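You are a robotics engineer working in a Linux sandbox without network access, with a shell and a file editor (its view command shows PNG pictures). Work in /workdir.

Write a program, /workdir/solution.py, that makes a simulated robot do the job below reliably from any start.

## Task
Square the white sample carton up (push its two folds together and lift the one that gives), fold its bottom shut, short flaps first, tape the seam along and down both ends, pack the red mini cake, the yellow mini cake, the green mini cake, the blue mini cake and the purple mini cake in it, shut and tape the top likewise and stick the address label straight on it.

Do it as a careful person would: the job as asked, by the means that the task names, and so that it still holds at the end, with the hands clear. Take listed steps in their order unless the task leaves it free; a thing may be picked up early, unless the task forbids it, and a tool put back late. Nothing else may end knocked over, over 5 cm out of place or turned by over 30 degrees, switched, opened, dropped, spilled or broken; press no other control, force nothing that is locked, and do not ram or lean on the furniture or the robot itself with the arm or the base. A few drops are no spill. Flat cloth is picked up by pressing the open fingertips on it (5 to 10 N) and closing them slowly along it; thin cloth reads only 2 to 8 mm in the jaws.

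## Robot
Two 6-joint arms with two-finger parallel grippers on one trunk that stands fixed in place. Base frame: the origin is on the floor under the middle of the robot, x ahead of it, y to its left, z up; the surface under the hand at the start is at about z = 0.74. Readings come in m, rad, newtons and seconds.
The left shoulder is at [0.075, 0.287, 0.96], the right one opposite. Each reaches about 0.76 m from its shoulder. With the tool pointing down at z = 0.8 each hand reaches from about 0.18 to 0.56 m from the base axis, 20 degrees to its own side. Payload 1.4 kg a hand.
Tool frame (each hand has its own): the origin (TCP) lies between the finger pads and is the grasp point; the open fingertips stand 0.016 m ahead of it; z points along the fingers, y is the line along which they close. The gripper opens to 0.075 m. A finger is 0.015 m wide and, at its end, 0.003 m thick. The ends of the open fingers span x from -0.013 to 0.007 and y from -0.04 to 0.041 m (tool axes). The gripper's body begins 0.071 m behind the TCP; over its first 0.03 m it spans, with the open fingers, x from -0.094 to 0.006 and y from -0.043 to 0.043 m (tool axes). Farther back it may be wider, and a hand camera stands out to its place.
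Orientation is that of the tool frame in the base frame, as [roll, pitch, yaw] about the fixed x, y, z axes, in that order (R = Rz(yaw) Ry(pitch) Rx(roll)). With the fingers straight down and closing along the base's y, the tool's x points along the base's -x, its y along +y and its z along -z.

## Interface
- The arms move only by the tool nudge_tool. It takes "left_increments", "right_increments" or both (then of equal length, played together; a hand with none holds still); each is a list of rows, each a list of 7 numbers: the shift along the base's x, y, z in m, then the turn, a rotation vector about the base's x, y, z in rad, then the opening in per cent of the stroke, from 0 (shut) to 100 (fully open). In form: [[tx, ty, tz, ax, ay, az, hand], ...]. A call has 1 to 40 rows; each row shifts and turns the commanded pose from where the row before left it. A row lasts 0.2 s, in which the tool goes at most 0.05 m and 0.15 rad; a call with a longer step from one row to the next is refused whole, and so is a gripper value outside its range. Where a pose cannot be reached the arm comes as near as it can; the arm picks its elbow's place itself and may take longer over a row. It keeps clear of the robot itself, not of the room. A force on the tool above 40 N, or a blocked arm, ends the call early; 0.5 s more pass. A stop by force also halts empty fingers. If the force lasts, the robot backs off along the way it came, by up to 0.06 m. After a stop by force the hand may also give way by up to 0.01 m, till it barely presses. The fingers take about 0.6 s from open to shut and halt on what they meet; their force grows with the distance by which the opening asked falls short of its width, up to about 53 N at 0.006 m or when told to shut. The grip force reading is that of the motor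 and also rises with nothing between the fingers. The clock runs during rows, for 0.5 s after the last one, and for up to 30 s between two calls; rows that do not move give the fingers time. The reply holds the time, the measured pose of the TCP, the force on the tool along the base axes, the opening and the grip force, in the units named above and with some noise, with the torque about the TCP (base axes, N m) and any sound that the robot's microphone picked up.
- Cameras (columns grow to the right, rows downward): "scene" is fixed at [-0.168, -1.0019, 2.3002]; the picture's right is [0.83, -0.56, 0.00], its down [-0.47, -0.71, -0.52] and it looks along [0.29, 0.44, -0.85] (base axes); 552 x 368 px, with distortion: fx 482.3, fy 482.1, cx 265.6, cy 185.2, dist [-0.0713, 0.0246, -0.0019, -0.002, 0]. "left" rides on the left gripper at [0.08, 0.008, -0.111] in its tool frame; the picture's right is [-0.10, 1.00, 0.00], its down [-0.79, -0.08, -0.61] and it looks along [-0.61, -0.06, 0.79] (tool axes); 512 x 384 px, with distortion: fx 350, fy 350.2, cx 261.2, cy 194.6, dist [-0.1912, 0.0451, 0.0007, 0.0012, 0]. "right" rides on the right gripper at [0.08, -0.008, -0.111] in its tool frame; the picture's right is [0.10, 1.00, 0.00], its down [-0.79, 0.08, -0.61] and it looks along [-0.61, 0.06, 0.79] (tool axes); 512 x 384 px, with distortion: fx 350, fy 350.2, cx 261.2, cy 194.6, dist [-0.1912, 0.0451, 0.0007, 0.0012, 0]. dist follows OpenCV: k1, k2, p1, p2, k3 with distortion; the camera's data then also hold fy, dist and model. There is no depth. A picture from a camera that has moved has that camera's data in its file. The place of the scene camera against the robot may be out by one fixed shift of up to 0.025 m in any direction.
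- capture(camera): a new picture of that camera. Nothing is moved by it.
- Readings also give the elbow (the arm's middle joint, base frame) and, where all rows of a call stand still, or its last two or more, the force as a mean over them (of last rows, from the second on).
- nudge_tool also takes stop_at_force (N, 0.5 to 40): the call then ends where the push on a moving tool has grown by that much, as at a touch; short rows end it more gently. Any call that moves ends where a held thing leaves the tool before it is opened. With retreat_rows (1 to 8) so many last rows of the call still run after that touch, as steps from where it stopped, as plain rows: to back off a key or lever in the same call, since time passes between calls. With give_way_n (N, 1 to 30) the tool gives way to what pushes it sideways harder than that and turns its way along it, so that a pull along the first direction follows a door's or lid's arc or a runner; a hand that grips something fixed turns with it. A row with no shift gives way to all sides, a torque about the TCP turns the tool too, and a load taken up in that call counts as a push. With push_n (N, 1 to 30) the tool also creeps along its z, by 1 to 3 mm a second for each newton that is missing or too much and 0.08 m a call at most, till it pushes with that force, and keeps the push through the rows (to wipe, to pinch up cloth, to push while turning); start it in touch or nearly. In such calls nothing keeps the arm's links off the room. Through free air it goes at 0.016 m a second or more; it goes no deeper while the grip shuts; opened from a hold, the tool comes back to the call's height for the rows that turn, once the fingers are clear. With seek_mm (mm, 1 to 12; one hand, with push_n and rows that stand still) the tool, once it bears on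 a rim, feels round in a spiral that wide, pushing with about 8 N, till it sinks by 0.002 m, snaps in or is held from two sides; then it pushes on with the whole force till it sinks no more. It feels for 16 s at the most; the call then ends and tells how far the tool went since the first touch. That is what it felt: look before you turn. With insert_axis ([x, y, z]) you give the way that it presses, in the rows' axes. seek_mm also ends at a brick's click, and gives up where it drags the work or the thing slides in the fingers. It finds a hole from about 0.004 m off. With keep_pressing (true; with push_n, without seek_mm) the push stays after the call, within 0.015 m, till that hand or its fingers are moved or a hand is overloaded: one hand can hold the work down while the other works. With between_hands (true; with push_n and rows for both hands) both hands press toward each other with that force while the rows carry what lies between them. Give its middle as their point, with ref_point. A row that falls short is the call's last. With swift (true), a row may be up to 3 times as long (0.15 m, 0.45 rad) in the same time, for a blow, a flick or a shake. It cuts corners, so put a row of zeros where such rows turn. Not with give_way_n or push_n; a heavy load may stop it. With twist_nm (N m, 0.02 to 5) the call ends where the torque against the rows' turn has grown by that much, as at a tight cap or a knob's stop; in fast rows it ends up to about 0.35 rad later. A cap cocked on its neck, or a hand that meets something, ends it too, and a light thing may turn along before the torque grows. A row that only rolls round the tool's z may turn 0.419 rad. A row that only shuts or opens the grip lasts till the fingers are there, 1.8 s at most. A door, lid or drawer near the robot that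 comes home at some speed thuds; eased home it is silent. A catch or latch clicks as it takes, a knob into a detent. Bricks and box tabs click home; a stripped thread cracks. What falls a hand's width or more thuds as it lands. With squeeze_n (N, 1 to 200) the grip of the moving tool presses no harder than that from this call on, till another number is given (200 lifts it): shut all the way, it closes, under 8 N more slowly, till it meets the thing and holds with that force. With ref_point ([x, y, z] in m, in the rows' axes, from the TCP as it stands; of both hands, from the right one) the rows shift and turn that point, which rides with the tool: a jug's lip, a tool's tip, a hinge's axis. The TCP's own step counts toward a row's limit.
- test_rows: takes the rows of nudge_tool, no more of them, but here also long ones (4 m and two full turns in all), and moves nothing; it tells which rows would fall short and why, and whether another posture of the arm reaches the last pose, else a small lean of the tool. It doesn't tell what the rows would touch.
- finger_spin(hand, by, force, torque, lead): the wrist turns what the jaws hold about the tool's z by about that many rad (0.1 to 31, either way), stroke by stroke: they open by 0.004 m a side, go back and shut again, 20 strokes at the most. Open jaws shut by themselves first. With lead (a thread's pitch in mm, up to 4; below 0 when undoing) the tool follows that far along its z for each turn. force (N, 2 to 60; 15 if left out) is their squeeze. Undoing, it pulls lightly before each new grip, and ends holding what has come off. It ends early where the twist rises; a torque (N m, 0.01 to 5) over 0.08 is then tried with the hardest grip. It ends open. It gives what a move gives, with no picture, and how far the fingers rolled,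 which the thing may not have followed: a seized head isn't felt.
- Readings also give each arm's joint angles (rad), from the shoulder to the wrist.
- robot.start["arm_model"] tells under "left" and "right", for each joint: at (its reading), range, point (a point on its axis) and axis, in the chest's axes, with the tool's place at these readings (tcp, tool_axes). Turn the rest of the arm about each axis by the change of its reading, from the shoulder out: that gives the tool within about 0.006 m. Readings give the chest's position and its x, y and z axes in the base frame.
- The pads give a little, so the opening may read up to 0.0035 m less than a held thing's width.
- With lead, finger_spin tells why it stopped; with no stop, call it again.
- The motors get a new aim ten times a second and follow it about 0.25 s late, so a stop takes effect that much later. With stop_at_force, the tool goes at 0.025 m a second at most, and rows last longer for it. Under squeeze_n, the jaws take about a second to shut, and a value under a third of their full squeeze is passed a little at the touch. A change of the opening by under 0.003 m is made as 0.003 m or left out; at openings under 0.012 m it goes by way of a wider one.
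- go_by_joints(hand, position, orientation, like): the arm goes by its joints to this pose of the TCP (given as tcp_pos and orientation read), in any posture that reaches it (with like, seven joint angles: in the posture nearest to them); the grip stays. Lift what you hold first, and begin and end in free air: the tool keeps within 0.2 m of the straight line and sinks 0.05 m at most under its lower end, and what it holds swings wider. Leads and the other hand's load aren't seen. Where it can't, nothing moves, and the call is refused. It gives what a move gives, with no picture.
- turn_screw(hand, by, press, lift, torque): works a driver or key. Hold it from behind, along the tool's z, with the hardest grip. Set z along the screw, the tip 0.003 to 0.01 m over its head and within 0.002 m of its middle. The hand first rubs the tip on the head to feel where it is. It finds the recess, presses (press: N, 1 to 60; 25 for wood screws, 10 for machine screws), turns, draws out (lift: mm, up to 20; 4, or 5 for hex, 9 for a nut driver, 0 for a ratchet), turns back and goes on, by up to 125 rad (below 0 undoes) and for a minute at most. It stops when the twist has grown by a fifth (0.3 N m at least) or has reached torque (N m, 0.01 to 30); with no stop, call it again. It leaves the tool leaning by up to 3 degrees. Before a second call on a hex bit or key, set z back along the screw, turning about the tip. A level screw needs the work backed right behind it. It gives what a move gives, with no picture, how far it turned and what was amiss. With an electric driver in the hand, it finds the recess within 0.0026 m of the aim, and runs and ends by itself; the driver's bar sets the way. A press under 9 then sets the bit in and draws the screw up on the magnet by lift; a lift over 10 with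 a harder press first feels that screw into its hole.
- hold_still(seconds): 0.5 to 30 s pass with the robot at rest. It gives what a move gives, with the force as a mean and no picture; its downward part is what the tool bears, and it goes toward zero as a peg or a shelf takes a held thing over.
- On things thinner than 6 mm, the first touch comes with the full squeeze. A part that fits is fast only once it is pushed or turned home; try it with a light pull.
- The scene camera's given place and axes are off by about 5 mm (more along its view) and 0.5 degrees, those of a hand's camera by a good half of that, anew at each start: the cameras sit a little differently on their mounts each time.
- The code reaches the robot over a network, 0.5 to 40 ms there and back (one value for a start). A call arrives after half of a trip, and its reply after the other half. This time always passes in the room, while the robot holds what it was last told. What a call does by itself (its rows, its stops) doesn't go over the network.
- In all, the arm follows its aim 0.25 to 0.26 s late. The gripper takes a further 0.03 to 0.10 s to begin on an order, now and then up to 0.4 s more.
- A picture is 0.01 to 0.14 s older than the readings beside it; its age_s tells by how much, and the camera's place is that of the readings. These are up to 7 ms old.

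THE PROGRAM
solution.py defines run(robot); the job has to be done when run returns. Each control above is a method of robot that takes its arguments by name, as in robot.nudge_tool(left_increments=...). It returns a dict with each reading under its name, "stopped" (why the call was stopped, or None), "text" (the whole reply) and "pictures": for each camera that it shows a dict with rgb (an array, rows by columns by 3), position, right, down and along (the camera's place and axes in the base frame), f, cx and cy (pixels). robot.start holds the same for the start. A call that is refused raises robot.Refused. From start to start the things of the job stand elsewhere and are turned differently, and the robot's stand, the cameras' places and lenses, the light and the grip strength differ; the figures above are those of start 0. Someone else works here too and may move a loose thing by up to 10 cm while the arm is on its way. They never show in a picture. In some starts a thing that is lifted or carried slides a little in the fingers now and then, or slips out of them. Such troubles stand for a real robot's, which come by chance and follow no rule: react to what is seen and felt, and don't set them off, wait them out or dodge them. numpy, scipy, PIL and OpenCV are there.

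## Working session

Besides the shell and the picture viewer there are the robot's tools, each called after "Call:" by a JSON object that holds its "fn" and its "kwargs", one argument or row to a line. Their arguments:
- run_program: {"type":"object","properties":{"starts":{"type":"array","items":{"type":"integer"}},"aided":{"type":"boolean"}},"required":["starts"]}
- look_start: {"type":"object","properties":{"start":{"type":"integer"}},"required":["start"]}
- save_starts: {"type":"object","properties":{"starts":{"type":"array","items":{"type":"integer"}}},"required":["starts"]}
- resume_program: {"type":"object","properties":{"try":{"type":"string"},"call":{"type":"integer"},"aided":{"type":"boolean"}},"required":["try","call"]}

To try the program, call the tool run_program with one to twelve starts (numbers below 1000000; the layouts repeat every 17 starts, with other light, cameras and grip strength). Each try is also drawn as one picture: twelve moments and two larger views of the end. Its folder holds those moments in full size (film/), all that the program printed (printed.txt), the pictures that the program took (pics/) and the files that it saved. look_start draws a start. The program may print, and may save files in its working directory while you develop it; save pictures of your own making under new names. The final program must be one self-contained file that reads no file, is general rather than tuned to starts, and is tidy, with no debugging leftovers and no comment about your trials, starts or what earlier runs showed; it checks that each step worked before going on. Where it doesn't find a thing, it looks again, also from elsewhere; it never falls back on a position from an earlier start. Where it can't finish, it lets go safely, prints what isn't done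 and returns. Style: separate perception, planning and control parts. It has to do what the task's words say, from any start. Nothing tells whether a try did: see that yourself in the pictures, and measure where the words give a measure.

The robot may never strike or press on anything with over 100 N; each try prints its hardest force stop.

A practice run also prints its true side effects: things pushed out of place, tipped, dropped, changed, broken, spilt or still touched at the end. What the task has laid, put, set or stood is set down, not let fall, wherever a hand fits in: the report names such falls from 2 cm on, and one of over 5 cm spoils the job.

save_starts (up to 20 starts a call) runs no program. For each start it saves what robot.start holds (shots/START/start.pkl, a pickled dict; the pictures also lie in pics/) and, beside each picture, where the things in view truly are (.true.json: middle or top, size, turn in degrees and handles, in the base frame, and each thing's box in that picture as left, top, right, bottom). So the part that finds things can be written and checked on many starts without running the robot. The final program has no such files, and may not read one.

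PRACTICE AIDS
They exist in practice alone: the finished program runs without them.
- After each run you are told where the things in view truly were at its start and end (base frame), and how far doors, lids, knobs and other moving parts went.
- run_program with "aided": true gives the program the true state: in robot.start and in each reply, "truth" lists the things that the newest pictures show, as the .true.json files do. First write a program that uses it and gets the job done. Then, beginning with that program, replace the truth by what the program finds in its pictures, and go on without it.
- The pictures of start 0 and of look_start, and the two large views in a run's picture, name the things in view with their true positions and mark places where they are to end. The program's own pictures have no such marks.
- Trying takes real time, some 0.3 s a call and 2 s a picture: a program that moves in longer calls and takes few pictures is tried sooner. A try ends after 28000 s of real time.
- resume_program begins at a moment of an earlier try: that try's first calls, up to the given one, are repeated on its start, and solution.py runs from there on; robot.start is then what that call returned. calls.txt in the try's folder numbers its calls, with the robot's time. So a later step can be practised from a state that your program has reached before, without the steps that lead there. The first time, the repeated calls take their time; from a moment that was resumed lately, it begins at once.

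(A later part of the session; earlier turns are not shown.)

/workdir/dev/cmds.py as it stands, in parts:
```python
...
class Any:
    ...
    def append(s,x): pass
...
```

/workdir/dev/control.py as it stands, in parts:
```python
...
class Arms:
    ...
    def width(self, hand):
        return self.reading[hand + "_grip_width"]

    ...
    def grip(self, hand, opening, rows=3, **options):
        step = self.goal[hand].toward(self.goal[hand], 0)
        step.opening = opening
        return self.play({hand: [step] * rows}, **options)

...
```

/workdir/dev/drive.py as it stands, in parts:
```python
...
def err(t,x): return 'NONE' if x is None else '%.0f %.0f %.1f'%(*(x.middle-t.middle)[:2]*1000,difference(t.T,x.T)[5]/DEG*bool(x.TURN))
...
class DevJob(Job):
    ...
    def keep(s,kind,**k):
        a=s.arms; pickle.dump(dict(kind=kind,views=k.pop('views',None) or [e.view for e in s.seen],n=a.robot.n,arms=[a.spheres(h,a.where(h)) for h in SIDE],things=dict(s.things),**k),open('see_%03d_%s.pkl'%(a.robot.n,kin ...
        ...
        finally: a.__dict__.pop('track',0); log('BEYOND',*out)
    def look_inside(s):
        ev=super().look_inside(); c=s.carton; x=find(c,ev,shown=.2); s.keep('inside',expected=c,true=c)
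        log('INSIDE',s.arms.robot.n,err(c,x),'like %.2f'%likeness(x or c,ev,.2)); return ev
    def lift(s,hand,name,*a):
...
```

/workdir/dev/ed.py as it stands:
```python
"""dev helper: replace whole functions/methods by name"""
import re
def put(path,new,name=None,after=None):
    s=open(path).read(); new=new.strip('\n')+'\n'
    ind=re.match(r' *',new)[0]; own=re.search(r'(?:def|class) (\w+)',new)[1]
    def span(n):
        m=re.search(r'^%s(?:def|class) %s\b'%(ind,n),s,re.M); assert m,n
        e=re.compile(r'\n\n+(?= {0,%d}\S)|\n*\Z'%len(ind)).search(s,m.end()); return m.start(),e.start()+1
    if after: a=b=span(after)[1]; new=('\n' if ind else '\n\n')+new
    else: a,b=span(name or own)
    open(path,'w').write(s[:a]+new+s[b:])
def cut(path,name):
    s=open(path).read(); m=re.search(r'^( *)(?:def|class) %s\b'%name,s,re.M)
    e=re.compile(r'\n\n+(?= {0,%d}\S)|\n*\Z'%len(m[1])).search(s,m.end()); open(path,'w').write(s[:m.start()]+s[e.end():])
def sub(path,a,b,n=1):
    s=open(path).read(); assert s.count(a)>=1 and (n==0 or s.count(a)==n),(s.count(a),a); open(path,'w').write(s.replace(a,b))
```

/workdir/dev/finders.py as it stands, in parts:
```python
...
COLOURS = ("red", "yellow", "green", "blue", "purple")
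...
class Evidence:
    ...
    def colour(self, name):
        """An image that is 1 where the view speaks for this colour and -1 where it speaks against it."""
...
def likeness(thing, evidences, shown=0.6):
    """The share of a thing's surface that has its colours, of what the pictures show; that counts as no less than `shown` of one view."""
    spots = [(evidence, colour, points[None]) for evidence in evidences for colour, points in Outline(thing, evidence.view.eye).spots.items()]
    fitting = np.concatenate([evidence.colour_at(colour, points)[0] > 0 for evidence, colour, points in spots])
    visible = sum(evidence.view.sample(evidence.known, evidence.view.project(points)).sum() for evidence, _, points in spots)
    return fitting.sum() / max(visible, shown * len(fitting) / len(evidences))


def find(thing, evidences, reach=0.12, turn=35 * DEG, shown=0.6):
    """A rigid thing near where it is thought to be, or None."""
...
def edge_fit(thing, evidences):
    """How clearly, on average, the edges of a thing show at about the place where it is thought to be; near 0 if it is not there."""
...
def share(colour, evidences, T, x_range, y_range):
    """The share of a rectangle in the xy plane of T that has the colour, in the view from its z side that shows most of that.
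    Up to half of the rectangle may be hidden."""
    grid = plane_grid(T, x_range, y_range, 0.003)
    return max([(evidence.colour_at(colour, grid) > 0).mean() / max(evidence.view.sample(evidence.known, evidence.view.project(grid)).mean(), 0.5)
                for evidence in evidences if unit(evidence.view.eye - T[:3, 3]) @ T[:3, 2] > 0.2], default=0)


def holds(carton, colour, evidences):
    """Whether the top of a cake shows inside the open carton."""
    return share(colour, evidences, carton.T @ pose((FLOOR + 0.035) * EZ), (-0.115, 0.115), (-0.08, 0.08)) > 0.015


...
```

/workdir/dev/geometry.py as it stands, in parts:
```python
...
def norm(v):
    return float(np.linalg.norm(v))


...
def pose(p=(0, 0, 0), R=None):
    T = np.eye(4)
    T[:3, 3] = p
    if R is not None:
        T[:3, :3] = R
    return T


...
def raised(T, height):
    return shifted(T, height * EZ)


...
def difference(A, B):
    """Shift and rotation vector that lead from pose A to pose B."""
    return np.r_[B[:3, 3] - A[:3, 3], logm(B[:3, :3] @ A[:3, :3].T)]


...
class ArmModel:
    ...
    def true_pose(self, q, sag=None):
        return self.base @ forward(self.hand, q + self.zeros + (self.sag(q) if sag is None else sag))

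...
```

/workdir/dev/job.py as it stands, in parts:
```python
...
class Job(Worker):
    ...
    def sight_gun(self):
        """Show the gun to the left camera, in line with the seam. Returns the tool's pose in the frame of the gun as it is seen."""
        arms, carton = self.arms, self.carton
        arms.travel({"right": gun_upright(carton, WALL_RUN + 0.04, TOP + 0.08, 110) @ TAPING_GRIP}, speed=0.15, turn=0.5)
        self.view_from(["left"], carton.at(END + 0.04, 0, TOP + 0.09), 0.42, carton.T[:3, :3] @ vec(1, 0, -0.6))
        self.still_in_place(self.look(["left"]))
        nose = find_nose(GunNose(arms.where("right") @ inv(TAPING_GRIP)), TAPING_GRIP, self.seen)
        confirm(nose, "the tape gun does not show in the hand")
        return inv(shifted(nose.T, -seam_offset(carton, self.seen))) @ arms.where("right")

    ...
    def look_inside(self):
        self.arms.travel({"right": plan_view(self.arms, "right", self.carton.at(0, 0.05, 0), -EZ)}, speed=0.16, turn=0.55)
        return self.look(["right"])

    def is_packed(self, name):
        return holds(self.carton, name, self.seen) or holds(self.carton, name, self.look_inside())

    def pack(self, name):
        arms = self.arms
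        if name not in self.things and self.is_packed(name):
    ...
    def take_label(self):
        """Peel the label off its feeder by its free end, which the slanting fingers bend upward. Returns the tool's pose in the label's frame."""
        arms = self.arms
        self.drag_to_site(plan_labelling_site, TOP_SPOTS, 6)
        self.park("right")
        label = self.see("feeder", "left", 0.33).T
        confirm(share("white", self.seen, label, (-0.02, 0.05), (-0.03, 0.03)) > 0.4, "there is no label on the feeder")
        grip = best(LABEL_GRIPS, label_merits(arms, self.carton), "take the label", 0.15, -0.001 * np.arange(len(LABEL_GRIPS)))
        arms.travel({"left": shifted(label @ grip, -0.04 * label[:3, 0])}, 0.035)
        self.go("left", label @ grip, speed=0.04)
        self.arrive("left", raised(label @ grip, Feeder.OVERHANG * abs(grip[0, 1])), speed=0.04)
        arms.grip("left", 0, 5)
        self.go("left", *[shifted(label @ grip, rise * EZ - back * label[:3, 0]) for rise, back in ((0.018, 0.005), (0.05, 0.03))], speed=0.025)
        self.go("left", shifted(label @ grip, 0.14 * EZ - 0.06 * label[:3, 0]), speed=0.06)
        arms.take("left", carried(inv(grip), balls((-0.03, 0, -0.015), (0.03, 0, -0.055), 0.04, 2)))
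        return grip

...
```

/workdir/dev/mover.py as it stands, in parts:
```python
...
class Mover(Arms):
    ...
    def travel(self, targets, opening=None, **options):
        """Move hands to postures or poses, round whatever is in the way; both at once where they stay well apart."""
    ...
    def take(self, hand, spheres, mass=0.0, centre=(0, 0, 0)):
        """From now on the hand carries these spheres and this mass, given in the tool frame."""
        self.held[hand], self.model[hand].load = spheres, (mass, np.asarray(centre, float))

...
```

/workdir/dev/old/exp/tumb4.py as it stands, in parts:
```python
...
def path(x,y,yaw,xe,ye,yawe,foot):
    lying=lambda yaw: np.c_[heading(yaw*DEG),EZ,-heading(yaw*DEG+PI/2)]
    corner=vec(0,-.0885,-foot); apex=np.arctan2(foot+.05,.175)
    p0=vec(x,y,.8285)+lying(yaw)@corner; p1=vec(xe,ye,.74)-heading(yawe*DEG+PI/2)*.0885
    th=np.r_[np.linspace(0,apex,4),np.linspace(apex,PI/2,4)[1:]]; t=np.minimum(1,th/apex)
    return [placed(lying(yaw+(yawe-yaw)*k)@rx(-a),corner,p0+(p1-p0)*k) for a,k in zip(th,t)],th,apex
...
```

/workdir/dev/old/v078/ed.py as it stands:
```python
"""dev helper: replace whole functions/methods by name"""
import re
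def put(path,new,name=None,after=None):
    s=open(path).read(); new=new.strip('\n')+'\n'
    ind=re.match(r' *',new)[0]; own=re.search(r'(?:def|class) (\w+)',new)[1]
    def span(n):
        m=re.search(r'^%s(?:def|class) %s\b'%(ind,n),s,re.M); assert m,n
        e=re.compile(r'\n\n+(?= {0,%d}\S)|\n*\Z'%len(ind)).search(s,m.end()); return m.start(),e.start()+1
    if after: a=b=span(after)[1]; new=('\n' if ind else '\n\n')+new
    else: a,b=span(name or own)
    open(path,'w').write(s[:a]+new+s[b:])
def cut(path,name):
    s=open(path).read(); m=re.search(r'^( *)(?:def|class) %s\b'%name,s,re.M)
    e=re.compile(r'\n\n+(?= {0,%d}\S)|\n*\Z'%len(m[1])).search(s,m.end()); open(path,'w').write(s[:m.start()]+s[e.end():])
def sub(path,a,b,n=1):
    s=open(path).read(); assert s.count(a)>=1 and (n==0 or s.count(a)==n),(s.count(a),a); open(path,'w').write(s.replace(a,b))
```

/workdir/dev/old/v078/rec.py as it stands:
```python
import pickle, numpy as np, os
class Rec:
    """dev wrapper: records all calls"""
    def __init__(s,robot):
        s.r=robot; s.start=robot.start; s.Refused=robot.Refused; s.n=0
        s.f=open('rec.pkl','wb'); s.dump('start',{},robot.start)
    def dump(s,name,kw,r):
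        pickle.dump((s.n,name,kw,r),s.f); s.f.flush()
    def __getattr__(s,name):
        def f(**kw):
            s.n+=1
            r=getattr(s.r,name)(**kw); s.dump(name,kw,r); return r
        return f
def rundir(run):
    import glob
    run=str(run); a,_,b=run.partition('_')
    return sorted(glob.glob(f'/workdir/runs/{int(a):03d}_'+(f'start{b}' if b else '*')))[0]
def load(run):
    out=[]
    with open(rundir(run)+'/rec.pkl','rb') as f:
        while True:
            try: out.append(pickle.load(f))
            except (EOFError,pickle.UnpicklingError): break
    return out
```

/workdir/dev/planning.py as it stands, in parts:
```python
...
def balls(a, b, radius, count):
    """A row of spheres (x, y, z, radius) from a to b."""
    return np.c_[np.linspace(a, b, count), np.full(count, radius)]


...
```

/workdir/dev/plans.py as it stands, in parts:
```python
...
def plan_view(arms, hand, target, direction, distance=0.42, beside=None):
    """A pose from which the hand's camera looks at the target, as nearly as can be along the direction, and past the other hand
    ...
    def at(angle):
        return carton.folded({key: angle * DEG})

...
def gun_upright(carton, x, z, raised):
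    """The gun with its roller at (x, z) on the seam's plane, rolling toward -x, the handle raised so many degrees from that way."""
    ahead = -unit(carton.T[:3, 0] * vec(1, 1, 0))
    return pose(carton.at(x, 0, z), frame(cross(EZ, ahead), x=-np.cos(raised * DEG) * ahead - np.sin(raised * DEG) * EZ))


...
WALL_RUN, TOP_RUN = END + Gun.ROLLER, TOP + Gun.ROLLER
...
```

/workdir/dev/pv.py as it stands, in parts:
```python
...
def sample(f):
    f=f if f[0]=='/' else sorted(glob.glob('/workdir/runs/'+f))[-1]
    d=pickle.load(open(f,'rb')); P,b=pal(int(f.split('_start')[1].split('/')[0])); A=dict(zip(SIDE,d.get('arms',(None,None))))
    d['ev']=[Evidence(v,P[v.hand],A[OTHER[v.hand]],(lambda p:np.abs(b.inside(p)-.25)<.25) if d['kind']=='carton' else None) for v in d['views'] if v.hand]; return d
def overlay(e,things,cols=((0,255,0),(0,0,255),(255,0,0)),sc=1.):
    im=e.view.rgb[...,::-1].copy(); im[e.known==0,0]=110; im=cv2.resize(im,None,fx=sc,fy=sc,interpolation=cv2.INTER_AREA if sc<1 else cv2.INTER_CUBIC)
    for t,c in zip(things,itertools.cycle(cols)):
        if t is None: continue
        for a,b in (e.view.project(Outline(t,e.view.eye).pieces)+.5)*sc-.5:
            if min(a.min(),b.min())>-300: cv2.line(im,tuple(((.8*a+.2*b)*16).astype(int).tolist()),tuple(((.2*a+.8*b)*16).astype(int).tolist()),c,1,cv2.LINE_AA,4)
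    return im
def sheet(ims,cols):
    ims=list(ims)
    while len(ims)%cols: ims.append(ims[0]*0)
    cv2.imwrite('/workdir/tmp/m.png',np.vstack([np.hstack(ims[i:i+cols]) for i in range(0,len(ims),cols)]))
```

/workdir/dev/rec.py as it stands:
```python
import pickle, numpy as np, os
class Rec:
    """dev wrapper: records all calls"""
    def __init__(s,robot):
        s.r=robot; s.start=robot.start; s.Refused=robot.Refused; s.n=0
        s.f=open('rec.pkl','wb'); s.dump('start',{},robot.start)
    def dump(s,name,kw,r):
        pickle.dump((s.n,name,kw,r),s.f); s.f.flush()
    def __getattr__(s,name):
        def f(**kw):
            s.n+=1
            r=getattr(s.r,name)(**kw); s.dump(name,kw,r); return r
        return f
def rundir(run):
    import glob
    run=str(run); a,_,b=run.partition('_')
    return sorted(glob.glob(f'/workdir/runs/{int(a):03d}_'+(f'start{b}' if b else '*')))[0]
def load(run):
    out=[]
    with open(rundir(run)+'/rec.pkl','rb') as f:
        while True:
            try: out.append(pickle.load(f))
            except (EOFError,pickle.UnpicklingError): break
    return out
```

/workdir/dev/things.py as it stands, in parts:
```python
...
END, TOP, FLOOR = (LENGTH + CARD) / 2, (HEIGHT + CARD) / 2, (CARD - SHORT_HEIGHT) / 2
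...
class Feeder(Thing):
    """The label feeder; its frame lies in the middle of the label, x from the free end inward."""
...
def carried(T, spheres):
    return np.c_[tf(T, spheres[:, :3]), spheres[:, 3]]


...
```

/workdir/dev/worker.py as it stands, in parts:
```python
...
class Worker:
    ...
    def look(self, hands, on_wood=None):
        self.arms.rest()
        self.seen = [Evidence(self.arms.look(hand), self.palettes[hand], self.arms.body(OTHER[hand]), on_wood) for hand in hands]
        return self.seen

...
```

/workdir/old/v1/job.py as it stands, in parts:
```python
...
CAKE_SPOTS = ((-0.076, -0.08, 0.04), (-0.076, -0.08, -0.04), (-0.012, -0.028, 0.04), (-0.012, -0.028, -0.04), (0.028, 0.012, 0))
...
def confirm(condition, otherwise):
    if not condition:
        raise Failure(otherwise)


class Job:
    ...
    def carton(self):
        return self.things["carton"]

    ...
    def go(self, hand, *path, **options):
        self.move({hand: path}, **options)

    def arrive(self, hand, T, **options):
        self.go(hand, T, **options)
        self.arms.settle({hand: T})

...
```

```bash
cd /workdir/dev; export OMP_NUM_THREADS=1 OPENBLAS_NUM_THREADS=1; cat > /tmp/e.py <<'E'
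from ed import *
sub('job.py','gun_upright(carton, WALL_RUN + 0.04, TOP + 0.08, 110)','gun_upright(carton, WALL_RUN + 0.025, TOP + 0.08, 98)')
sub('job.py','carton.at(END + 0.04, 0, TOP + 0.09)','carton.at(END + 0.03, 0, TOP + 0.09)')
E
./py /tmp/e.py; cat lgrip.py ldet.py; ./py lgrip.py 88_318 88_306 88_323 85_267 88_305 88_316; tail -32 /workdir/runs/088_start318/log.txt | cut -c1-220
```

```text
from drive import *
from rec import load, rundir
for run in sys.argv[1:]:
    d=pickle.load(open(sorted(glob.glob(rundir(run)+'/ck_*.pkl'),key=os.path.getmtime)[-1],'rb')); m=d['arms']['model']['left']; k=0
    sees=sorted((int(f.split('see_')[1].split('_')[0]),f) for f in glob.glob(rundir(run)+'/see_*_feeder.pkl')); s=pickle.load(open(sees[-1][1],'rb')); F=s['things']['feeder'].T
    for n,name,kw,r in load(run):
        if sees[-1][0]<n<sees[-1][0]+9 and name=='nudge_tool' and 'left_increments' in kw:
            q=np.delete(r['left_joint angles'],2); G=inv(F)@m.true_pose(q)
            e=[difference(g,G) for g in LABEL_GRIPS]; i=np.argmin([norm(x[3:]) for x in e]); l=[t for t in r.get('truth',[]) if t['name']=='address label']
            print(n,i,(e[i][:3]*1000).round(1),(e[i][3:]/DEG).round(1),'w%.1f'%(1000*r['left_grip_width']),r['left_contact_force'],l and (l[0]['centre'],l[0]['yaw'],l[0]['tilt']))
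"""ldet.py RUN_S A B: lay-down detail"""
from drive import *
from rec import load, rundir
run,a,b=sys.argv[1],int(sys.argv[2]),int(sys.argv[3])
d=pickle.load(open(sorted(glob.glob(rundir(run)+'/ck_*.pkl'))[-1],'rb')); m=d['arms']['model']['right']; tr={}; C0=None
for n,name,kw,r in load(run):
    now={t['name'].replace('white sample ','').replace('carton ',''):t for t in r.get('truth',[])}; tr.update(now)
    if not a<=n<=b or name!='nudge_tool': continue
    c=truth_carton({**{k:t for k,t in tr.items() if k=='left wall' and not any(f in now for f in('left wall','right wall'))},**now})[0]
    c=relabel(c,Carton(pose(R=rz(-1.4)@rx(-.7)))); T=m.true_pose(np.delete(r['right_joint angles'],2)); p=tf(inv(c.T),tf(T,TIP))
    if C0 is None: C0=inv(c.T)
    foot=tf(C0,c.at(0,(WIDTH+CARD)/2,-HEIGHT/2-FLAP))
    print(n,'tip %.0f'%(np.arccos(min(1,c.T[2,2]))/DEG),'foot',(foot*1000).round(),'finger on carton',(p*1000).round(),'world',(tf(C0@T,TIP)*1000).round(),'z',(c.T[:3,:3].T@T[:3,2]).round(2),'x',(c.T[:3,:3].T@T[:3,0]).round(2),'F',(C0[:3,:3]@r['right_contact_force']).round(),[round(v/DEG) for k,v in c.flaps.items() if k[0]<0],r.get('heard') or '')
944 15 [-38.5  -0.2   2.3] [ 0.1 -0.6  0.2] w35.0 [1.4, -0.7, 3.8] ([0.606, -0.07, 0.815], -94.0, 0)
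945 15 [-0.5 -0.7  4. ] [-0.4 -0.7  0.6] w35.0 [-5.6, 2.2, 2.0] ([0.606, -0.07, 0.815], -94.0, 0)
946 15 [-2.9  1.1 -0.5] [0.5 0.6 0.4] w35.0 [1.0, -1.6, -3.0] ([0.606, -0.07, 0.815], -94.0, 0)
947 15 [-0.9  0.3 11.7] [ 0.1 -0.1  0.2] w35.0 [0.5, 0.4, -3.5] ([0.606, -0.07, 0.815], -94.0, 0)
948 15 [ 1.7  0.3 19.8] [-0.4 -1.2  0.3] w0.2 [-1.4, -1.2, 0.1] ([0.608, -0.07, 0.824], -95.0, 0)
949 15 [-29.5   1.9  43.4] [ 0.4 -0.4  0.1] w0.2 [5.8, -2.7, -4.1] ([0.577, -0.063, 0.836], -95.0, 21)
950 15 [-57.7   1.4 134. ] [ 0.4 -0.6 -0.1] w0.2 [2.8, -0.7, -1.1] ([0.541, -0.059, 0.911], -95.0, 42)
951 23 [-139.8 -114.4  133.6] [  5.6  -3.4 -36.8] w0.2 [-1.0, 1.4, -0.2] ([0.429, -0.198, 0.911], -142.0, 44)
708 1 [-40.1  -1.6   3.6] [-0.1 -0.7  0.1] w36.0 [-3.1, 1.3, 5.0] ([0.555, -0.042, 0.815], -113.0, 0)
709 1 [ 0.4 -3.   6.2] [-0.4 -1.   0.4] w36.0 [-2.8, 1.1, 2.5] ([0.555, -0.042, 0.815], -113.0, 0)
710 1 [-1.  -2.1  2.2] [-0.1  0.2  0.5] w36.0 [0.5, -1.4, -3.6] ([0.555, -0.042, 0.815], -113.0, 0)
711 1 [ 0.6 -0.7  8.9] [-0.2  0.1  0.2] w36.0 [-0.3, -0.4, -2.9] ([0.555, -0.042, 0.815], -113.0, 0)
712 1 [ 1.2 -2.1 11.7] [-0.1 -0.5 -0.4] w0.2 [0.8, -0.2, 0.4] ([0.556, -0.042, 0.822], -113.0, 0)
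713 1 [-28.1  -1.   47. ] [ 0.3 -0.1  0. ] w0.2 [2.8, -0.2, -3.1] ([0.527, -0.027, 0.84], -113.0, 28)
714 1 [-57.5  -2.1 138.7] [ 0.2 -0.2 -0.1] w0.2 [2.0, -1.1, -1.9] ([0.497, -0.015, 0.927], -113.0, 34)
715 13 [ -41.8 -178.5  132.4] [ 9.1 -2.7 -1.1] w0.2 [-2.8, 5.0, 0.5] ([0.428, -0.202, 0.919], -142.0, 39)
659 1 [-41.1  -0.4   3.4] [ 0.1 -0.7 -0.1] w36.0 [-0.1, 1.7, 0.5] ([0.555, -0.042, 0.815], -113.0, 0)
660 1 [ 0.  -2.2  4.9] [-0.1 -0.7  0.3] w36.0 [-2.4, 0.5, 2.3] ([0.555, -0.042, 0.815], -113.0, 0)
661 1 [-1.8 -1.8 -0.1] [0.2 0.6 0.3] w36.0 [0.3, -1.5, -3.0] ([0.555, -0.042, 0.815], -113.0, 0)
662 1 [ 0.4 -0.6  8.6] [ 0.1  0.  -0. ] w36.0 [1.4, -1.5, -3.4] ([0.555, -0.042, 0.815], -113.0, 0)
663 1 [ 0.8 -0.3  9.5] [ 0.1 -0.2  0.1] w0.2 [0.3, -0.5, -0.5] ([0.556, -0.043, 0.822], -113.0, 0)
664 1 [-28.3  -1.5  45.5] [ 0.2 -0.2 -0.2] w0.2 [2.0, -0.6, -2.7] ([0.527, -0.027, 0.84], -113.0, 28)
665 1 [-57.9  -1.3 138.4] [ 0.3 -0.5 -0.2] w0.2 [3.4, -1.8, -2.9] ([0.497, -0.014, 0.928], -113.0, 34)
666 13 [ -42.2 -178.6  131.7] [ 9.5 -3.1 -1.5] w0.2 [-3.8, 3.7, 0.7] ([0.421, -0.201, 0.919], -143.0, 40)
721 15 [-38.2   0.1   7.4] [-0.1 -0.5 -0.2] w35.0 [0.9, 0.5, 2.8] ([0.603, -0.071, 0.815], -95.0, 0)
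722 15 [-2.  -0.3  6.4] [-0.5 -0.7  0.4] w35.0 [-3.0, 2.5, 1.8] ([0.603, -0.071, 0.815], -95.0, 0)
723 15 [-3.8  0.6  3.4] [0.1 0.6 0.4] w35.0 [2.4, -1.9, -4.4] ([0.603, -0.071, 0.815], -95.0, 0)
724 15 [-2.9 -0.5  9.8] [0.4 0.4 0.1] w35.0 [-0.9, -0.5, -3.8] ([0.603, -0.071, 0.815], -95.0, 0)
725 15 [ 1.2 -0.1 13.6] [-0.1  0.  -0.1] w35.0 [0.1, -0.6, 0.2] ([0.603, -0.071, 0.815], -95.0, 0)
726 15 [ 1.2 -0.1 13.6] [-0.1  0.  -0.1] w35.0 [2.1, -0.5, -2.0] ([0.603, -0.071, 0.815], -95.0, 0)
727 15 [ 2.7 -0.6 18.2] [-0.4 -0.7 -0.1] w0.2 [0.3, -1.1, -1.1] ([0.605, -0.071, 0.825], -95.0, 0)
728 15 [-29.3   1.5  45.7] [ 0.3 -0.2 -0.1] w0.2 [4.6, -3.6, -3.4] ([0.573, -0.063, 0.838], -95.0, 24)
713 20 [-39.5  -1.    3.8] [-0.6  0.   0.8] w34.0 [0.4, 0.7, 2.8] ([0.589, 0.03, 0.815], -69.0, 0)
714 20 [-1.4 -0.7  4.9] [-0.9 -0.2  0.2] w34.0 [-2.2, 1.5, 2.1] ([0.589, 0.03, 0.815], -69.0, 0)
715 20 [-2.   0.4  2. ] [0.1 0.3 0.2] w34.0 [0.4, -1.1, -2.2] ([0.589, 0.03, 0.815], -69.0, 0)
716 20 [-0.6 -0.1  7.5] [-0.   0.2  0.3] w34.0 [0.3, -1.2, -3.5] ([0.589, 0.03, 0.815], -69.0, 0)
717 20 [ 0.3 -0.5 11.4] [ 0.1 -0.7  0.2] w0.4 [0.1, -1.7, 0.9] ([0.59, 0.03, 0.822], -69.0, 0)
718 20 [-27.8  -1.   45.5] [ 0.3 -0.3  0.1] w0.4 [3.3, -2.1, -5.6] ([0.561, 0.02, 0.839], -69.0, 27)
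719 20 [-58.   -0.4 135.9] [ 0.2 -0.3 -0.1] w0.4 [1.1, -1.3, -2.9] ([0.53, 0.008, 0.923], -69.0, 33)
720 20 [-181.2 -117.8  132.3] [ -0.4  -0.1 -73.8] w0.4 [-4.1, 3.1, -0.1] ([0.438, -0.205, 0.92], -143.0, 36)
689 0 [-39.9  -0.7   3.2] [-1.  -0.4 -0.2] w35.9 [-1.9, 2.6, 3.6] ([0.558, 0.041, 0.815], -101.0, 0)
690 0 [-2.6 -1.9  3.7] [-0.9 -0.6  0.2] w35.9 [-1.7, 1.2, 2.5] ([0.558, 0.041, 0.815], -101.0, 0)
691 0 [-3.8 -0.   1.1] [-0.3  0.5  0.3] w35.9 [-0.1, -0.4, -2.9] ([0.558, 0.041, 0.815], -101.0, 0)
692 0 [-2.  -0.1  6.5] [ 0.4  0.3 -0.2] w35.9 [0.0, -1.0, -1.4] ([0.558, 0.041, 0.815], -101.0, 0)
693 0 [-1.   1.3  6.7] [ 0.4  0.3 -0. ] w35.9 [-1.0, 0.1, -2.1] ([0.558, 0.041, 0.815], -101.0, 0)
694 0 [0.7 0.2 9.3] [-0.1 -0.1  0. ] w35.9 [0.8, -0.3, -3.9] ([0.558, 0.041, 0.815], -101.0, 0)
695 0 [ 1.3  0.6 11.2] [-0.1 -0.6  0.3] w0.3 [-1.4, -0.2, -1.3] ([0.559, 0.041, 0.822], -101.0, 0)
696 0 [-29.7  -1.9  46.2] [ 0.  -0.  -0.2] w0.3 [1.7, -1.0, -3.1] ([0.526, 0.048, 0.839], -101.0, 27)
TEXT 848 heard: rip
HEARD 848 rip
TEXT 849 heard: rip
HEARD 849 rip
TEXT 854 heard: rip
HEARD 854 rip
TEXT 855 heard: rip
HEARD 855 rip
TEXT 856 heard: rip
HEARD 856 rip
TEXT 859 heard: snap
HEARD 859 snap
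SEE 874 tape at [ 0.439 -0.222  0.792] yaw -55.3 z[0. 0. 1.] shear 1.3 LRNF 90 90 90 90 / 90 90 90 90 off -1 -1 0.0 like 0.76 ERR 3 1 0.6 z0 sh0.5 fl 0 0 -0 -0
BEYOND 3 2 3 0 0 1 3 3 1 1 2 2 1 2 1 1
TAPE 1.01 0.048 0.048 True
DONE 877 top t=1544 real=3055 cpu=173
SEE 881 stick_label at [ 0.44  -0.222  0.792] yaw -55.3 z[0. 0. 1.] shear 1.3 LRNF 90 90 90 90 / 90 90 90 90 off 1 0 0.0 like 0.73 ERR 4 1 0.6 z0 sh0.5 fl 0 0 -0 -0
THING 885 feeder off 0 0 0.0 like 0.94 ERR 3 5 0.2
SEE 899 lay_label at [ 0.439 -0.222  0.792] yaw -55.3 z[0. 0. 1.] shear 1.3 LRNF 90 90 90 90 / 90 90 90 90 off -1 0 -0.0 like 0.74 ERR 3 1 0.6 z0 sh0.5 fl 0 0 -0 -0
SEE 919 stick_label at [ 0.441 -0.223  0.792] yaw -54.9 z[0. 0. 1.] shear 1.3 LRNF 90 90 90 90 / 90 90 90 90 off 2 -1 0.4 like 0.73 ERR 5 -0 1.0 z0 sh0.5 fl 0 0 -0 -0
TROUBLE 919 the label does not show on the carton < stick_label:463 confirm:21
RECOVER 920
SEE 935 recover at [ 0.44  -0.222  0.792] yaw -56.1 z[0. 0. 1.] shear 1.3 LRNF 90 90 90 90 / 90 90 90 90 off -1 1 -1.1 like 0.75 ERR 4 1 -0.1 z0 sh0.5 fl 0 0 -0 -0
SEE 939 stick_label at [ 0.439 -0.221  0.792] yaw -54.9 z[0. 0. 1.] shear 1.3 LRNF 90 90 90 90 / 90 90 90 90 off -1 1 1.1 like 0.75 ERR 3 2 1.1 z0 sh0.5 fl 0 0 -0 -0
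THING 943 feeder off 1 0 -1.0 like 0.95 ERR 1 3 -1.7
SEE 955 lay_label at [ 0.439 -0.222  0.792] yaw -55.3 z[0. 0. 1.] shear 1.3 LRNF 90 90 90 90 / 90 90 90 90 off 0 -1 -0.4 like 0.77 ERR 3 1 0.7 z0 sh0.5 fl 0 0 -0 -0
SEE 976 stick_label at [ 0.442 -0.228  0.792] yaw -55.7 z[0. 0. 1.] shear 1.3 LRNF 90 90 90 90 / 90 90 90 90 off 3 -6 -0.4 like 0.83 ERR 4 -0 0.6 z0 sh0.5 fl 0 0 -0 -0
DONE 976 label t=1710 real=3329 cpu=179
THING 979 gun off -3 6 0.2 like 0.95 ERR 7 5 1.0
STAYS 0.91
LIFT 987 right gun width 0.0218
THING 998 gun off 1 2 -0.6 like 0.98 ERR 10 3 0.1
```

```bash
cd /workdir/dev; export OMP_NUM_THREADS=1 OPENBLAS_NUM_THREADS=1; cat > /tmp/a3.py <<'E'
from drive import *
from rec import load, rundir
import pv
run='88_318'
d=pickle.load(open(sorted(glob.glob(rundir(run)+'/ck_*.pkl'),key=os.path.getmtime)[-1],'rb')); m=d['arms']['model']['left']
print(m.errors[:6]/DEG,m.errors[6:9])
ims=[]
for n,name,kw,r in load(run):
    if (883<n<896 or 943<n<950) and name=='nudge_tool' and 'left_increments' in kw:
        s=pickle.load(open(rundir(run)+'/see_%d_feeder.pkl'%(885 if n<900 else 943),'rb')); F=s['things']['feeder'].T
        q=np.delete(r['left_joint angles'],2); G=inv(F)@m.true_pose(q)
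        e=[difference(g,G) for g in LABEL_GRIPS]; i=np.argmin([norm(x[3:]) for x in e]); l=[t for t in r.get('truth',[]) if t['name']=='address label']
        print(n,i,q.round(2),(e[i][:3]*1000).round(1),(e[i][3:]/DEG).round(1),'w%.1f'%(1000*r['left_grip_width']),r['left_contact_force'],l and (l[0]['centre'],l[0]['yaw'],l[0]['tilt']),list(r.get('pictures',{})), r['stopped'])
E
./py /tmp/a3.py; grep -h "^THING.*feeder" /workdir/runs/08[5678]*/log.txt | awk '{printf "%s,%s,%s  ",$11,$12,$13}'
```

```text
[-0.209  0.489  0.506  0.633 -1.878 -1.949] [ 0.006 -0.    -0.003]
886 15 [ 0.6   0.88  1.96 -0.86  1.52  1.86] [-38.8  -0.6   2.6] [ 0.4 -0.6  0. ] w36.4 [-0.2, 0.1, 3.8] ([0.603, -0.071, 0.815], -95.0, 0) [] None
887 15 [ 0.56  0.95  1.79 -0.77  1.49  1.85] [-1.5 -0.7  4.1] [-0.2 -0.9  0.5] w36.4 [-5.7, 2.3, 3.0] ([0.603, -0.071, 0.815], -95.0, 0) [] None
888 15 [ 0.56  0.94  1.79 -0.74  1.49  1.85] [-2.9  0.   2.1] [0.4 0.2 0.5] w36.4 [2.1, -2.5, -3.8] ([0.603, -0.071, 0.815], -95.0, 0) [] None
889 15 [ 0.56  0.92  1.79 -0.72  1.49  1.85] [-1.5 -0.4 12.6] [ 0.1 -0.1  0.3] w36.4 [1.8, -0.9, -2.9] ([0.603, -0.071, 0.815], -95.0, 0) [] None
890 15 [ 0.56  0.92  1.79 -0.72  1.47  1.84] [-1.7  0.1 12. ] [-0.1  0.2 -0.3] w36.4 [-3.4, 1.5, 0.3] ([0.603, -0.071, 0.815], -95.0, 0) [] None
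891 15 [ 0.56  0.92  1.78 -0.71  1.47  1.84] [ 0.4 -0.6 14.7] [-0.  -0.1 -0.2] w36.4 [2.4, -1.1, -3.1] ([0.603, -0.071, 0.815], -95.0, 0) [] None
892 15 [ 0.55  0.9   1.77 -0.72  1.46  1.84] [ 4.4 -3.1 29. ] [-0.9 -1.8 -0.8] w0.0 [0.3, 0.6, 1.1] ([0.606, -0.07, 0.815], -94.0, 0) [] None
893 15 [ 0.58  0.76  1.94 -0.71  1.51  1.85] [-29.2   0.5  43.9] [ 0.3 -0.4  0.1] w0.0 [5.6, -2.0, -4.4] ([0.606, -0.07, 0.815], -94.0, 0) [] None
894 15 [ 0.61  0.45  2.   -0.47  1.54  1.86] [-57.3   0.6 136.5] [ 0.5 -0.6  0.1] w0.0 [2.7, -0.3, -1.5] ([0.606, -0.07, 0.815], -94.0, 0) [] None
895 23 [ 0.7   0.7   1.56 -0.13  0.86  1.47] [-140.4 -112.2  131.5] [  5.4  -3.  -38. ] w0.0 [-0.5, 0.9, 0.8] ([0.606, -0.07, 0.815], -94.0, 0) [] None
944 15 [ 0.59  0.88  1.96 -0.86  1.5   1.85] [-38.5  -0.2   2.3] [ 0.1 -0.6  0.2] w35.0 [1.4, -0.7, 3.8] ([0.606, -0.07, 0.815], -94.0, 0) [] None
945 15 [ 0.55  0.95  1.78 -0.76  1.47  1.84] [-0.5 -0.7  4. ] [-0.4 -0.7  0.6] w35.0 [-5.6, 2.2, 2.0] ([0.606, -0.07, 0.815], -94.0, 0) [] None
946 15 [ 0.55  0.95  1.78 -0.73  1.46  1.84] [-2.9  1.1 -0.5] [0.5 0.6 0.4] w35.0 [1.0, -1.6, -3.0] ([0.606, -0.07, 0.815], -94.0, 0) [] None
947 15 [ 0.55  0.92  1.78 -0.72  1.46  1.83] [-0.9  0.3 11.7] [ 0.1 -0.1  0.2] w35.0 [0.5, 0.4, -3.5] ([0.606, -0.07, 0.815], -94.0, 0) [] None
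948 15 [ 0.55  0.91  1.78 -0.73  1.46  1.83] [ 1.7  0.3 19.8] [-0.4 -1.2  0.3] w0.2 [-1.4, -1.2, 0.1] ([0.608, -0.07, 0.824], -95.0, 0) [] None
949 15 [ 0.57  0.77  1.94 -0.71  1.48  1.84] [-29.5   1.9  43.4] [ 0.4 -0.4  0.1] w0.2 [5.8, -2.7, -4.1] ([0.577, -0.063, 0.836], -95.0, 21) [] None
3,5,1.0  1,2,-0.3  4,0,0.6  4,5,-0.7  -1,-0,0.0  -1,-2,-0.1  -1,3,0.0  3,-1,-0.5  -2,-0,0.6  0,1,-0.0  -0,-1,-0.1  -2,1,0.5  -1,-0,0.0  3,3,0.1  2,8,1.0  1,0,-1.2  -1,-3,-0.1  -6,-2,-0.9  1,-2,0.3  -1,-5,-1.4  3,5,0.2  1,3,-1.7  2,4,-0.9  
```

```bash
cd /workdir/dev; export OMP_NUM_THREADS=1 OPENBLAS_NUM_THREADS=1; cat > /tmp/e.py <<'E'
from ed import *
sub('job.py','''        confirm(share("white", self.seen, label, (-0.02, 0.05), (-0.03, 0.03)) > 0.4, "there is no label on the feeder")
''','''        confirm(shows_label(label, self.seen), "there is no label on the feeder")
''')
sub('job.py','''        self.arrive("left", raised(label @ grip, Feeder.OVERHANG * abs(grip[0, 1])), speed=0.04)
        arms.grip("left", 0, 5)
''','''        pinch = raised(label @ grip, Feeder.OVERHANG * abs(grip[0, 1]))
        self.arrive("left", pinch, speed=0.04)
        self.go("left", pinch)  # takes the strain off the joints, which the closing fingers would shake loose
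        arms.grip("left", 0, 5)
''')
sub('job.py','''        arms.take("left", carried(inv(grip), balls((-0.03''','''        confirm(arms.width("left") > 0.0001 or not shows_label(label, self.look(["left"])), "the label has stayed on the feeder")
        arms.take("left", carried(inv(grip), balls((-0.03''')
put('finders.py','''def shows_label(T, evidences):
    return share("white", evidences, T, (-0.02, 0.05), (-0.03, 0.03)) > 0.4
''',after='holds')
E
./py /tmp/e.py; cat ed.py; cat > /tmp/a4.py <<'E'
from pv import *
import re
out=[]
for rd in sorted(glob.glob('/workdir/runs/08[78]_*')):
    log=open(rd+'/log.txt').read(); done={c:int(m[1]) for c in COLOURS for m in [re.search(r'DONE (\d+) '+c,log)] if m}
    if len(done)<5: continue
    res=[]
    for c in COLOURS:
        ns=[int(m) for m in re.findall(r'SEE (\d+) pack',log) if int(m)<=done[c]]
        d=sample(rd+'/see_%03d_carton.pkl'%ns[-1]); car=d['things']['carton']
        f=lambda c:share(c,d['ev'],car.T@pose((FLOOR+.035)*EZ),(-.115,.115),(-.08,.08))
        res.append('%s %.3f/%.3f'%(c[0],f(c),max([f(x) for x in COLOURS[COLOURS.index(c)+1:]],default=0)))
    print(rd[-12:],*res)
E
./py /tmp/a4.py
```

```text
"""dev helper: replace whole functions/methods by name"""
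import re
def put(path,new,name=None,after=None):
    s=open(path).read(); new=new.strip('\n')+'\n'
    ind=re.match(r' *',new)[0]; own=re.search(r'(?:def|class) (\w+)',new)[1]
    def span(n):
        m=re.search(r'^%s(?:def|class) %s\b'%(ind,n),s,re.M); assert m,n
        e=re.compile(r'\n\n+(?= {0,%d}\S)|\n*\Z'%len(ind)).search(s,m.end()); return m.start(),e.start()+1
    if after: a=b=span(after)[1]; new=('\n' if ind else '\n\n')+new
    else: a,b=span(name or own)
    open(path,'w').write(s[:a]+new+s[b:])
def cut(path,name):
    s=open(path).read(); m=re.search(r'^( *)(?:def|class) %s\b'%name,s,re.M)
    e=re.compile(r'\n\n+(?= {0,%d}\S)|\n*\Z'%len(m[1])).search(s,m.end()); open(path,'w').write(s[:m.start()]+s[e.end():])
def sub(path,a,b,n=1):
    s=open(path).read(); assert s.count(a)>=1 and (n==0 or s.count(a)==n),(s.count(a),a); open(path,'w').write(s.replace(a,b))
087_start292 r 0.077/0.000 y 0.029/0.000 g 0.069/0.000 b 0.035/0.000 p 0.061/0.000
087_start296 r 0.058/0.000 y 0.049/0.000 g 0.073/0.000 b 0.046/0.000 p 0.061/0.000
087_start297 r 0.065/0.004 y 0.045/0.000 g 0.072/0.000 b 0.044/0.000 p 0.063/0.000
087_start298 r 0.078/0.002 y 0.033/0.000 g 0.068/0.000 b 0.048/0.000 p 0.062/0.000
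087_start300 r 0.079/0.001 y 0.040/0.000 g 0.073/0.000 b 0.040/0.000 p 0.064/0.000
087_start302 r 0.078/0.001 y 0.043/0.000 g 0.064/0.000 b 0.039/0.000 p 0.058/0.000
087_start304 r 0.077/0.000 y 0.023/0.000 g 0.063/0.000 b 0.032/0.000 p 0.063/0.000
088_start305 r 0.050/0.000 y 0.034/0.000 g 0.064/0.000 b 0.040/0.000 p 0.063/0.000
088_start306 r 0.073/0.000 y 0.000/0.000 g 0.063/0.000 b 0.049/0.000 p 0.058/0.000
088_start307 r 0.054/0.001 y 0.031/0.000 g 0.065/0.000 b 0.048/0.000 p 0.065/0.000
088_start308 r 0.076/0.000 y 0.038/0.000 g 0.063/0.000 b 0.044/0.000 p 0.058/0.000
088_start309 r 0.062/0.002 y 0.026/0.000 g 0.065/0.000 b 0.041/0.000 p 0.062/0.000
088_start310 r 0.074/0.000 y 0.041/0.000 g 0.065/0.000 b 0.039/0.000 p 0.057/0.000
088_start312 r 0.077/0.000 y 0.035/0.000 g 0.063/0.000 b 0.040/0.000 p 0.064/0.000
088_start316 r 0.072/0.003 y 0.037/0.000 g 0.069/0.000 b 0.046/0.000 p 0.059/0.000
088_start318 r 0.060/0.001 y 0.004/0.000 g 0.072/0.000 b 0.053/0.000 p 0.062/0.000
088_start323 r 0.072/0.000 y 0.006/0.000 g 0.064/0.000 b 0.048/0.000 p 0.061/0.000
```

```bash
cd /workdir/dev; export OMP_NUM_THREADS=1 OPENBLAS_NUM_THREADS=1; cat > /tmp/a4.py <<'E'
from pv import *
ims=[]
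for f in ('088_start318/see_552*','088_start318/see_555*','088_start318/see_574*','088_start318/see_601*'):
    d=sample(f); car=d['things']['carton']
    print(f,[round(share('yellow',[e],car.T@pose((FLOOR+.035)*EZ),(-.115,.115),(-.08,.08)),3) for e in d['ev']])
    for e in d['ev']:
        im=overlay(e,[],sc=1); im[e.colour('yellow')>0]=(255,0,255); ims.append(cv2.resize(im,None,fx=.8,fy=.8))
sheet(ims,3)
E
./py /tmp/a4.py; grep -n "INSIDE\|SEE.*pack\|DONE.*yellow\|DONE.*red" /workdir/runs/088_start306/log.txt | head -8 | cut -c1-200
```

```text
088_start318/see_552* [(0.0), (0.004)]
088_start318/see_555* [(0.01)]
088_start318/see_574* [(0.014)]
088_start318/see_601* [(0.018)]
66:INSIDE 393 0 -2 -1.5 like 0.74
67:SEE 406 pack at [ 0.433 -0.217  0.792] yaw -59.0 z[0. 0. 1.] shear -1.3 LRNF 0 0 -27 -27 / 90 90 90 90 off -4 3 -0.0 like 0.87 ERR 1 -0 -0.3 z0 sh-0.5 fl 0 0 1 1
68:DONE 406 red t=763 real=1536 cpu=127
71:INSIDE 418 110 -119 -7.3 like 0.91
72:SEE 432 pack at [ 0.432 -0.218  0.792] yaw -58.2 z[0. 0. 1.] shear -1.3 LRNF -4 2 -29 -27 / 90 90 90 90 off -1 -1 0.8 like 0.83 ERR 2 -0 0.4 z0 sh-0.5 fl -4 2 -1 1
73:INSIDE 435 61 -9 -42.4 like 0.83
74:DONE 435 yellow t=812 real=1613 cpu=132
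77:INSIDE 446 1 1 -0.8 like 0.61
```

View /workdir/tmp/m.png

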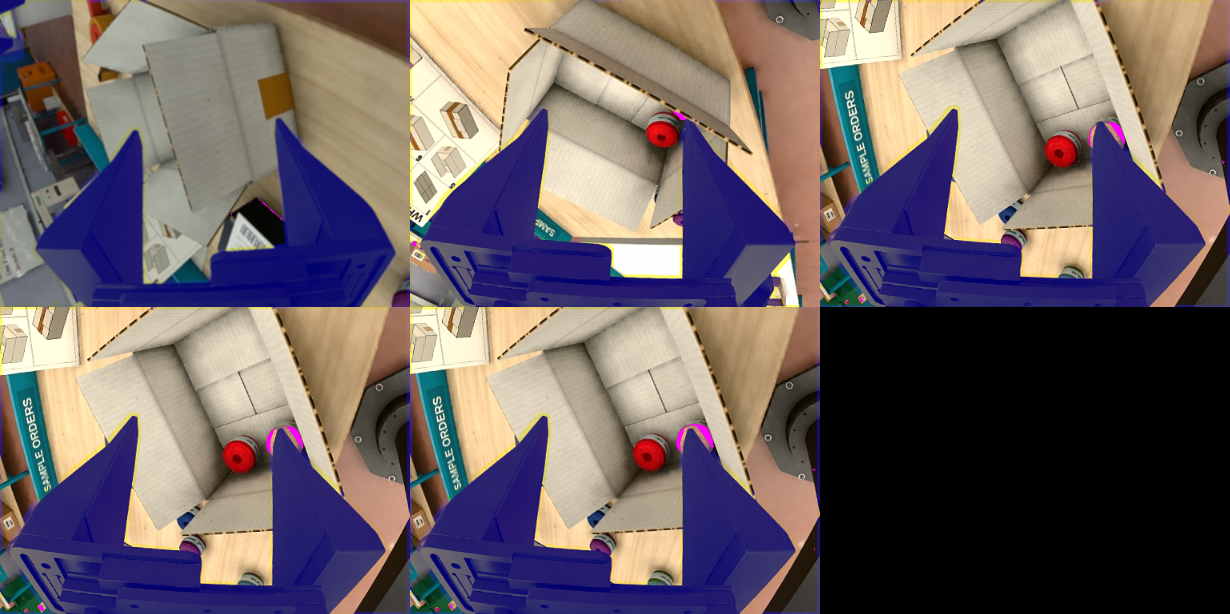

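```bash
cd /workdir/dev; export OMP_NUM_THREADS=1 OPENBLAS_NUM_THREADS=1; cat > /tmp/e.py <<'E'
from ed import *
put('job.py','''    def look_inside(self, x=0.0, y=0.05):
        self.arms.travel({"right": plan_view(self.arms, "right", self.carton.at(x, y, 0), -EZ)}, speed=0.16, turn=0.55)
        return self.look(["right"])
''')
put('job.py','''    def is_packed(self, name):
        """Whether a cake shows in the carton, in the last look or else from one of several places."""
        spots = (CAKE_SPOTS[COLOURS.index(name)][1:], (0.05, 0.05), (-0.02, -0.07))
        return holds(self.carton, name, self.seen) or any(holds(self.carton, name, self.look_inside(*spot)) for spot in spots)
''')
sub('drive.py','''    def look_inside(s):
        ev=super().look_inside(); c=s.carton; x=find(c,ev,shown=.2); s.keep('inside',expected=c,true=c)
        log('INSIDE',s.arms.robot.n,err(c,x),'like %.2f'%likeness(x or c,ev,.2)); return ev''','''    def look_inside(s,*a):
        ev=super().look_inside(*a); c=s.carton; s.keep('inside',expected=c,true=c)
        log('INSIDE',s.arms.robot.n,a,'fit %.2f'%edge_fit(c,ev)); return ev''')
E
./py /tmp/e.py; awk '$2>=552 && $2<=602' /workdir/runs/088_start318/log.txt | cut -c1-200; ls /workdir/runs/088_start318/see_5[5-9]*; cat > /tmp/a4.py <<'E'
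from pv import *
ims=[]
for f in glob.glob('/workdir/runs/088_start318/see_5[78]*cake*'):
    d=sample(f); e=d['ev'][0]; print(d['expected'].middle, likeness(d['expected'],d['ev']))
    ims.append(overlay(e,[d['expected']]))
from rec import load
for n,name,kw,r in load('88_318'):
    if 574<n<581 and name=='capture': ims.append(cv2.resize(list(r['pictures'].values())[0]['rgb'][...,::-1],(512,384)))
sheet(ims,3)
E
./py /tmp/a4.py
```

```text
SEE 552 pack at [ 0.432 -0.221  0.792] yaw -59.8 z[0. 0. 1.] shear 0.0 LRNF 0 2 -29 -27 / 90 90 90 90 off 1 -2 0.8 like 0.88 ERR 3 -0 0.4 z0 sh-0.8 fl 0 2 -1 1
INSIDE 555 2 1 -0.0 like 0.90
TROUBLE 555 the yellow cake does not show in the carton < pack:410 confirm:21
RECOVER 556
SEE 571 recover at [ 0.431 -0.218  0.792] yaw -59.8 z[0. 0. 1.] shear 1.3 LRNF 0 0 -29 -25 / 90 90 90 90 off -1 3 -0.0 like 0.89 ERR 2 3 0.4 z-0 sh0.5 fl 0 0 -1 3
INSIDE 574 2 1 0.4 like 0.90
THING 582 yellow off NONE like 0.00 ERR NONE
TROUBLE 582 the yellow cake is gone from its place < pack:395 move_cake:221 pick_cake:209 still_there:70 still_there:98 confirm:21
RECOVER 583
SEE 598 recover at [ 0.431 -0.219  0.792] yaw -59.8 z[0. 0. 1.] shear 1.3 LRNF 0 0 -29 -25 / 90 90 90 90 off 0 -1 -0.0 like 0.88 ERR 2 2 0.4 z-0 sh0.5 fl 0 0 -1 3
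INSIDE 601 2 1 0.4 like 0.88
DONE 601 yellow t=1065 real=2049 cpu=139
/workdir/runs/088_start318/see_552_carton.pkl
/workdir/runs/088_start318/see_555_inside.pkl
/workdir/runs/088_start318/see_571_carton.pkl
/workdir/runs/088_start318/see_574_inside.pkl
/workdir/runs/088_start318/see_582_cake.pkl
/workdir/runs/088_start318/see_598_carton.pkl
[ 0.703 -0.423  0.76 ] 0.0
```

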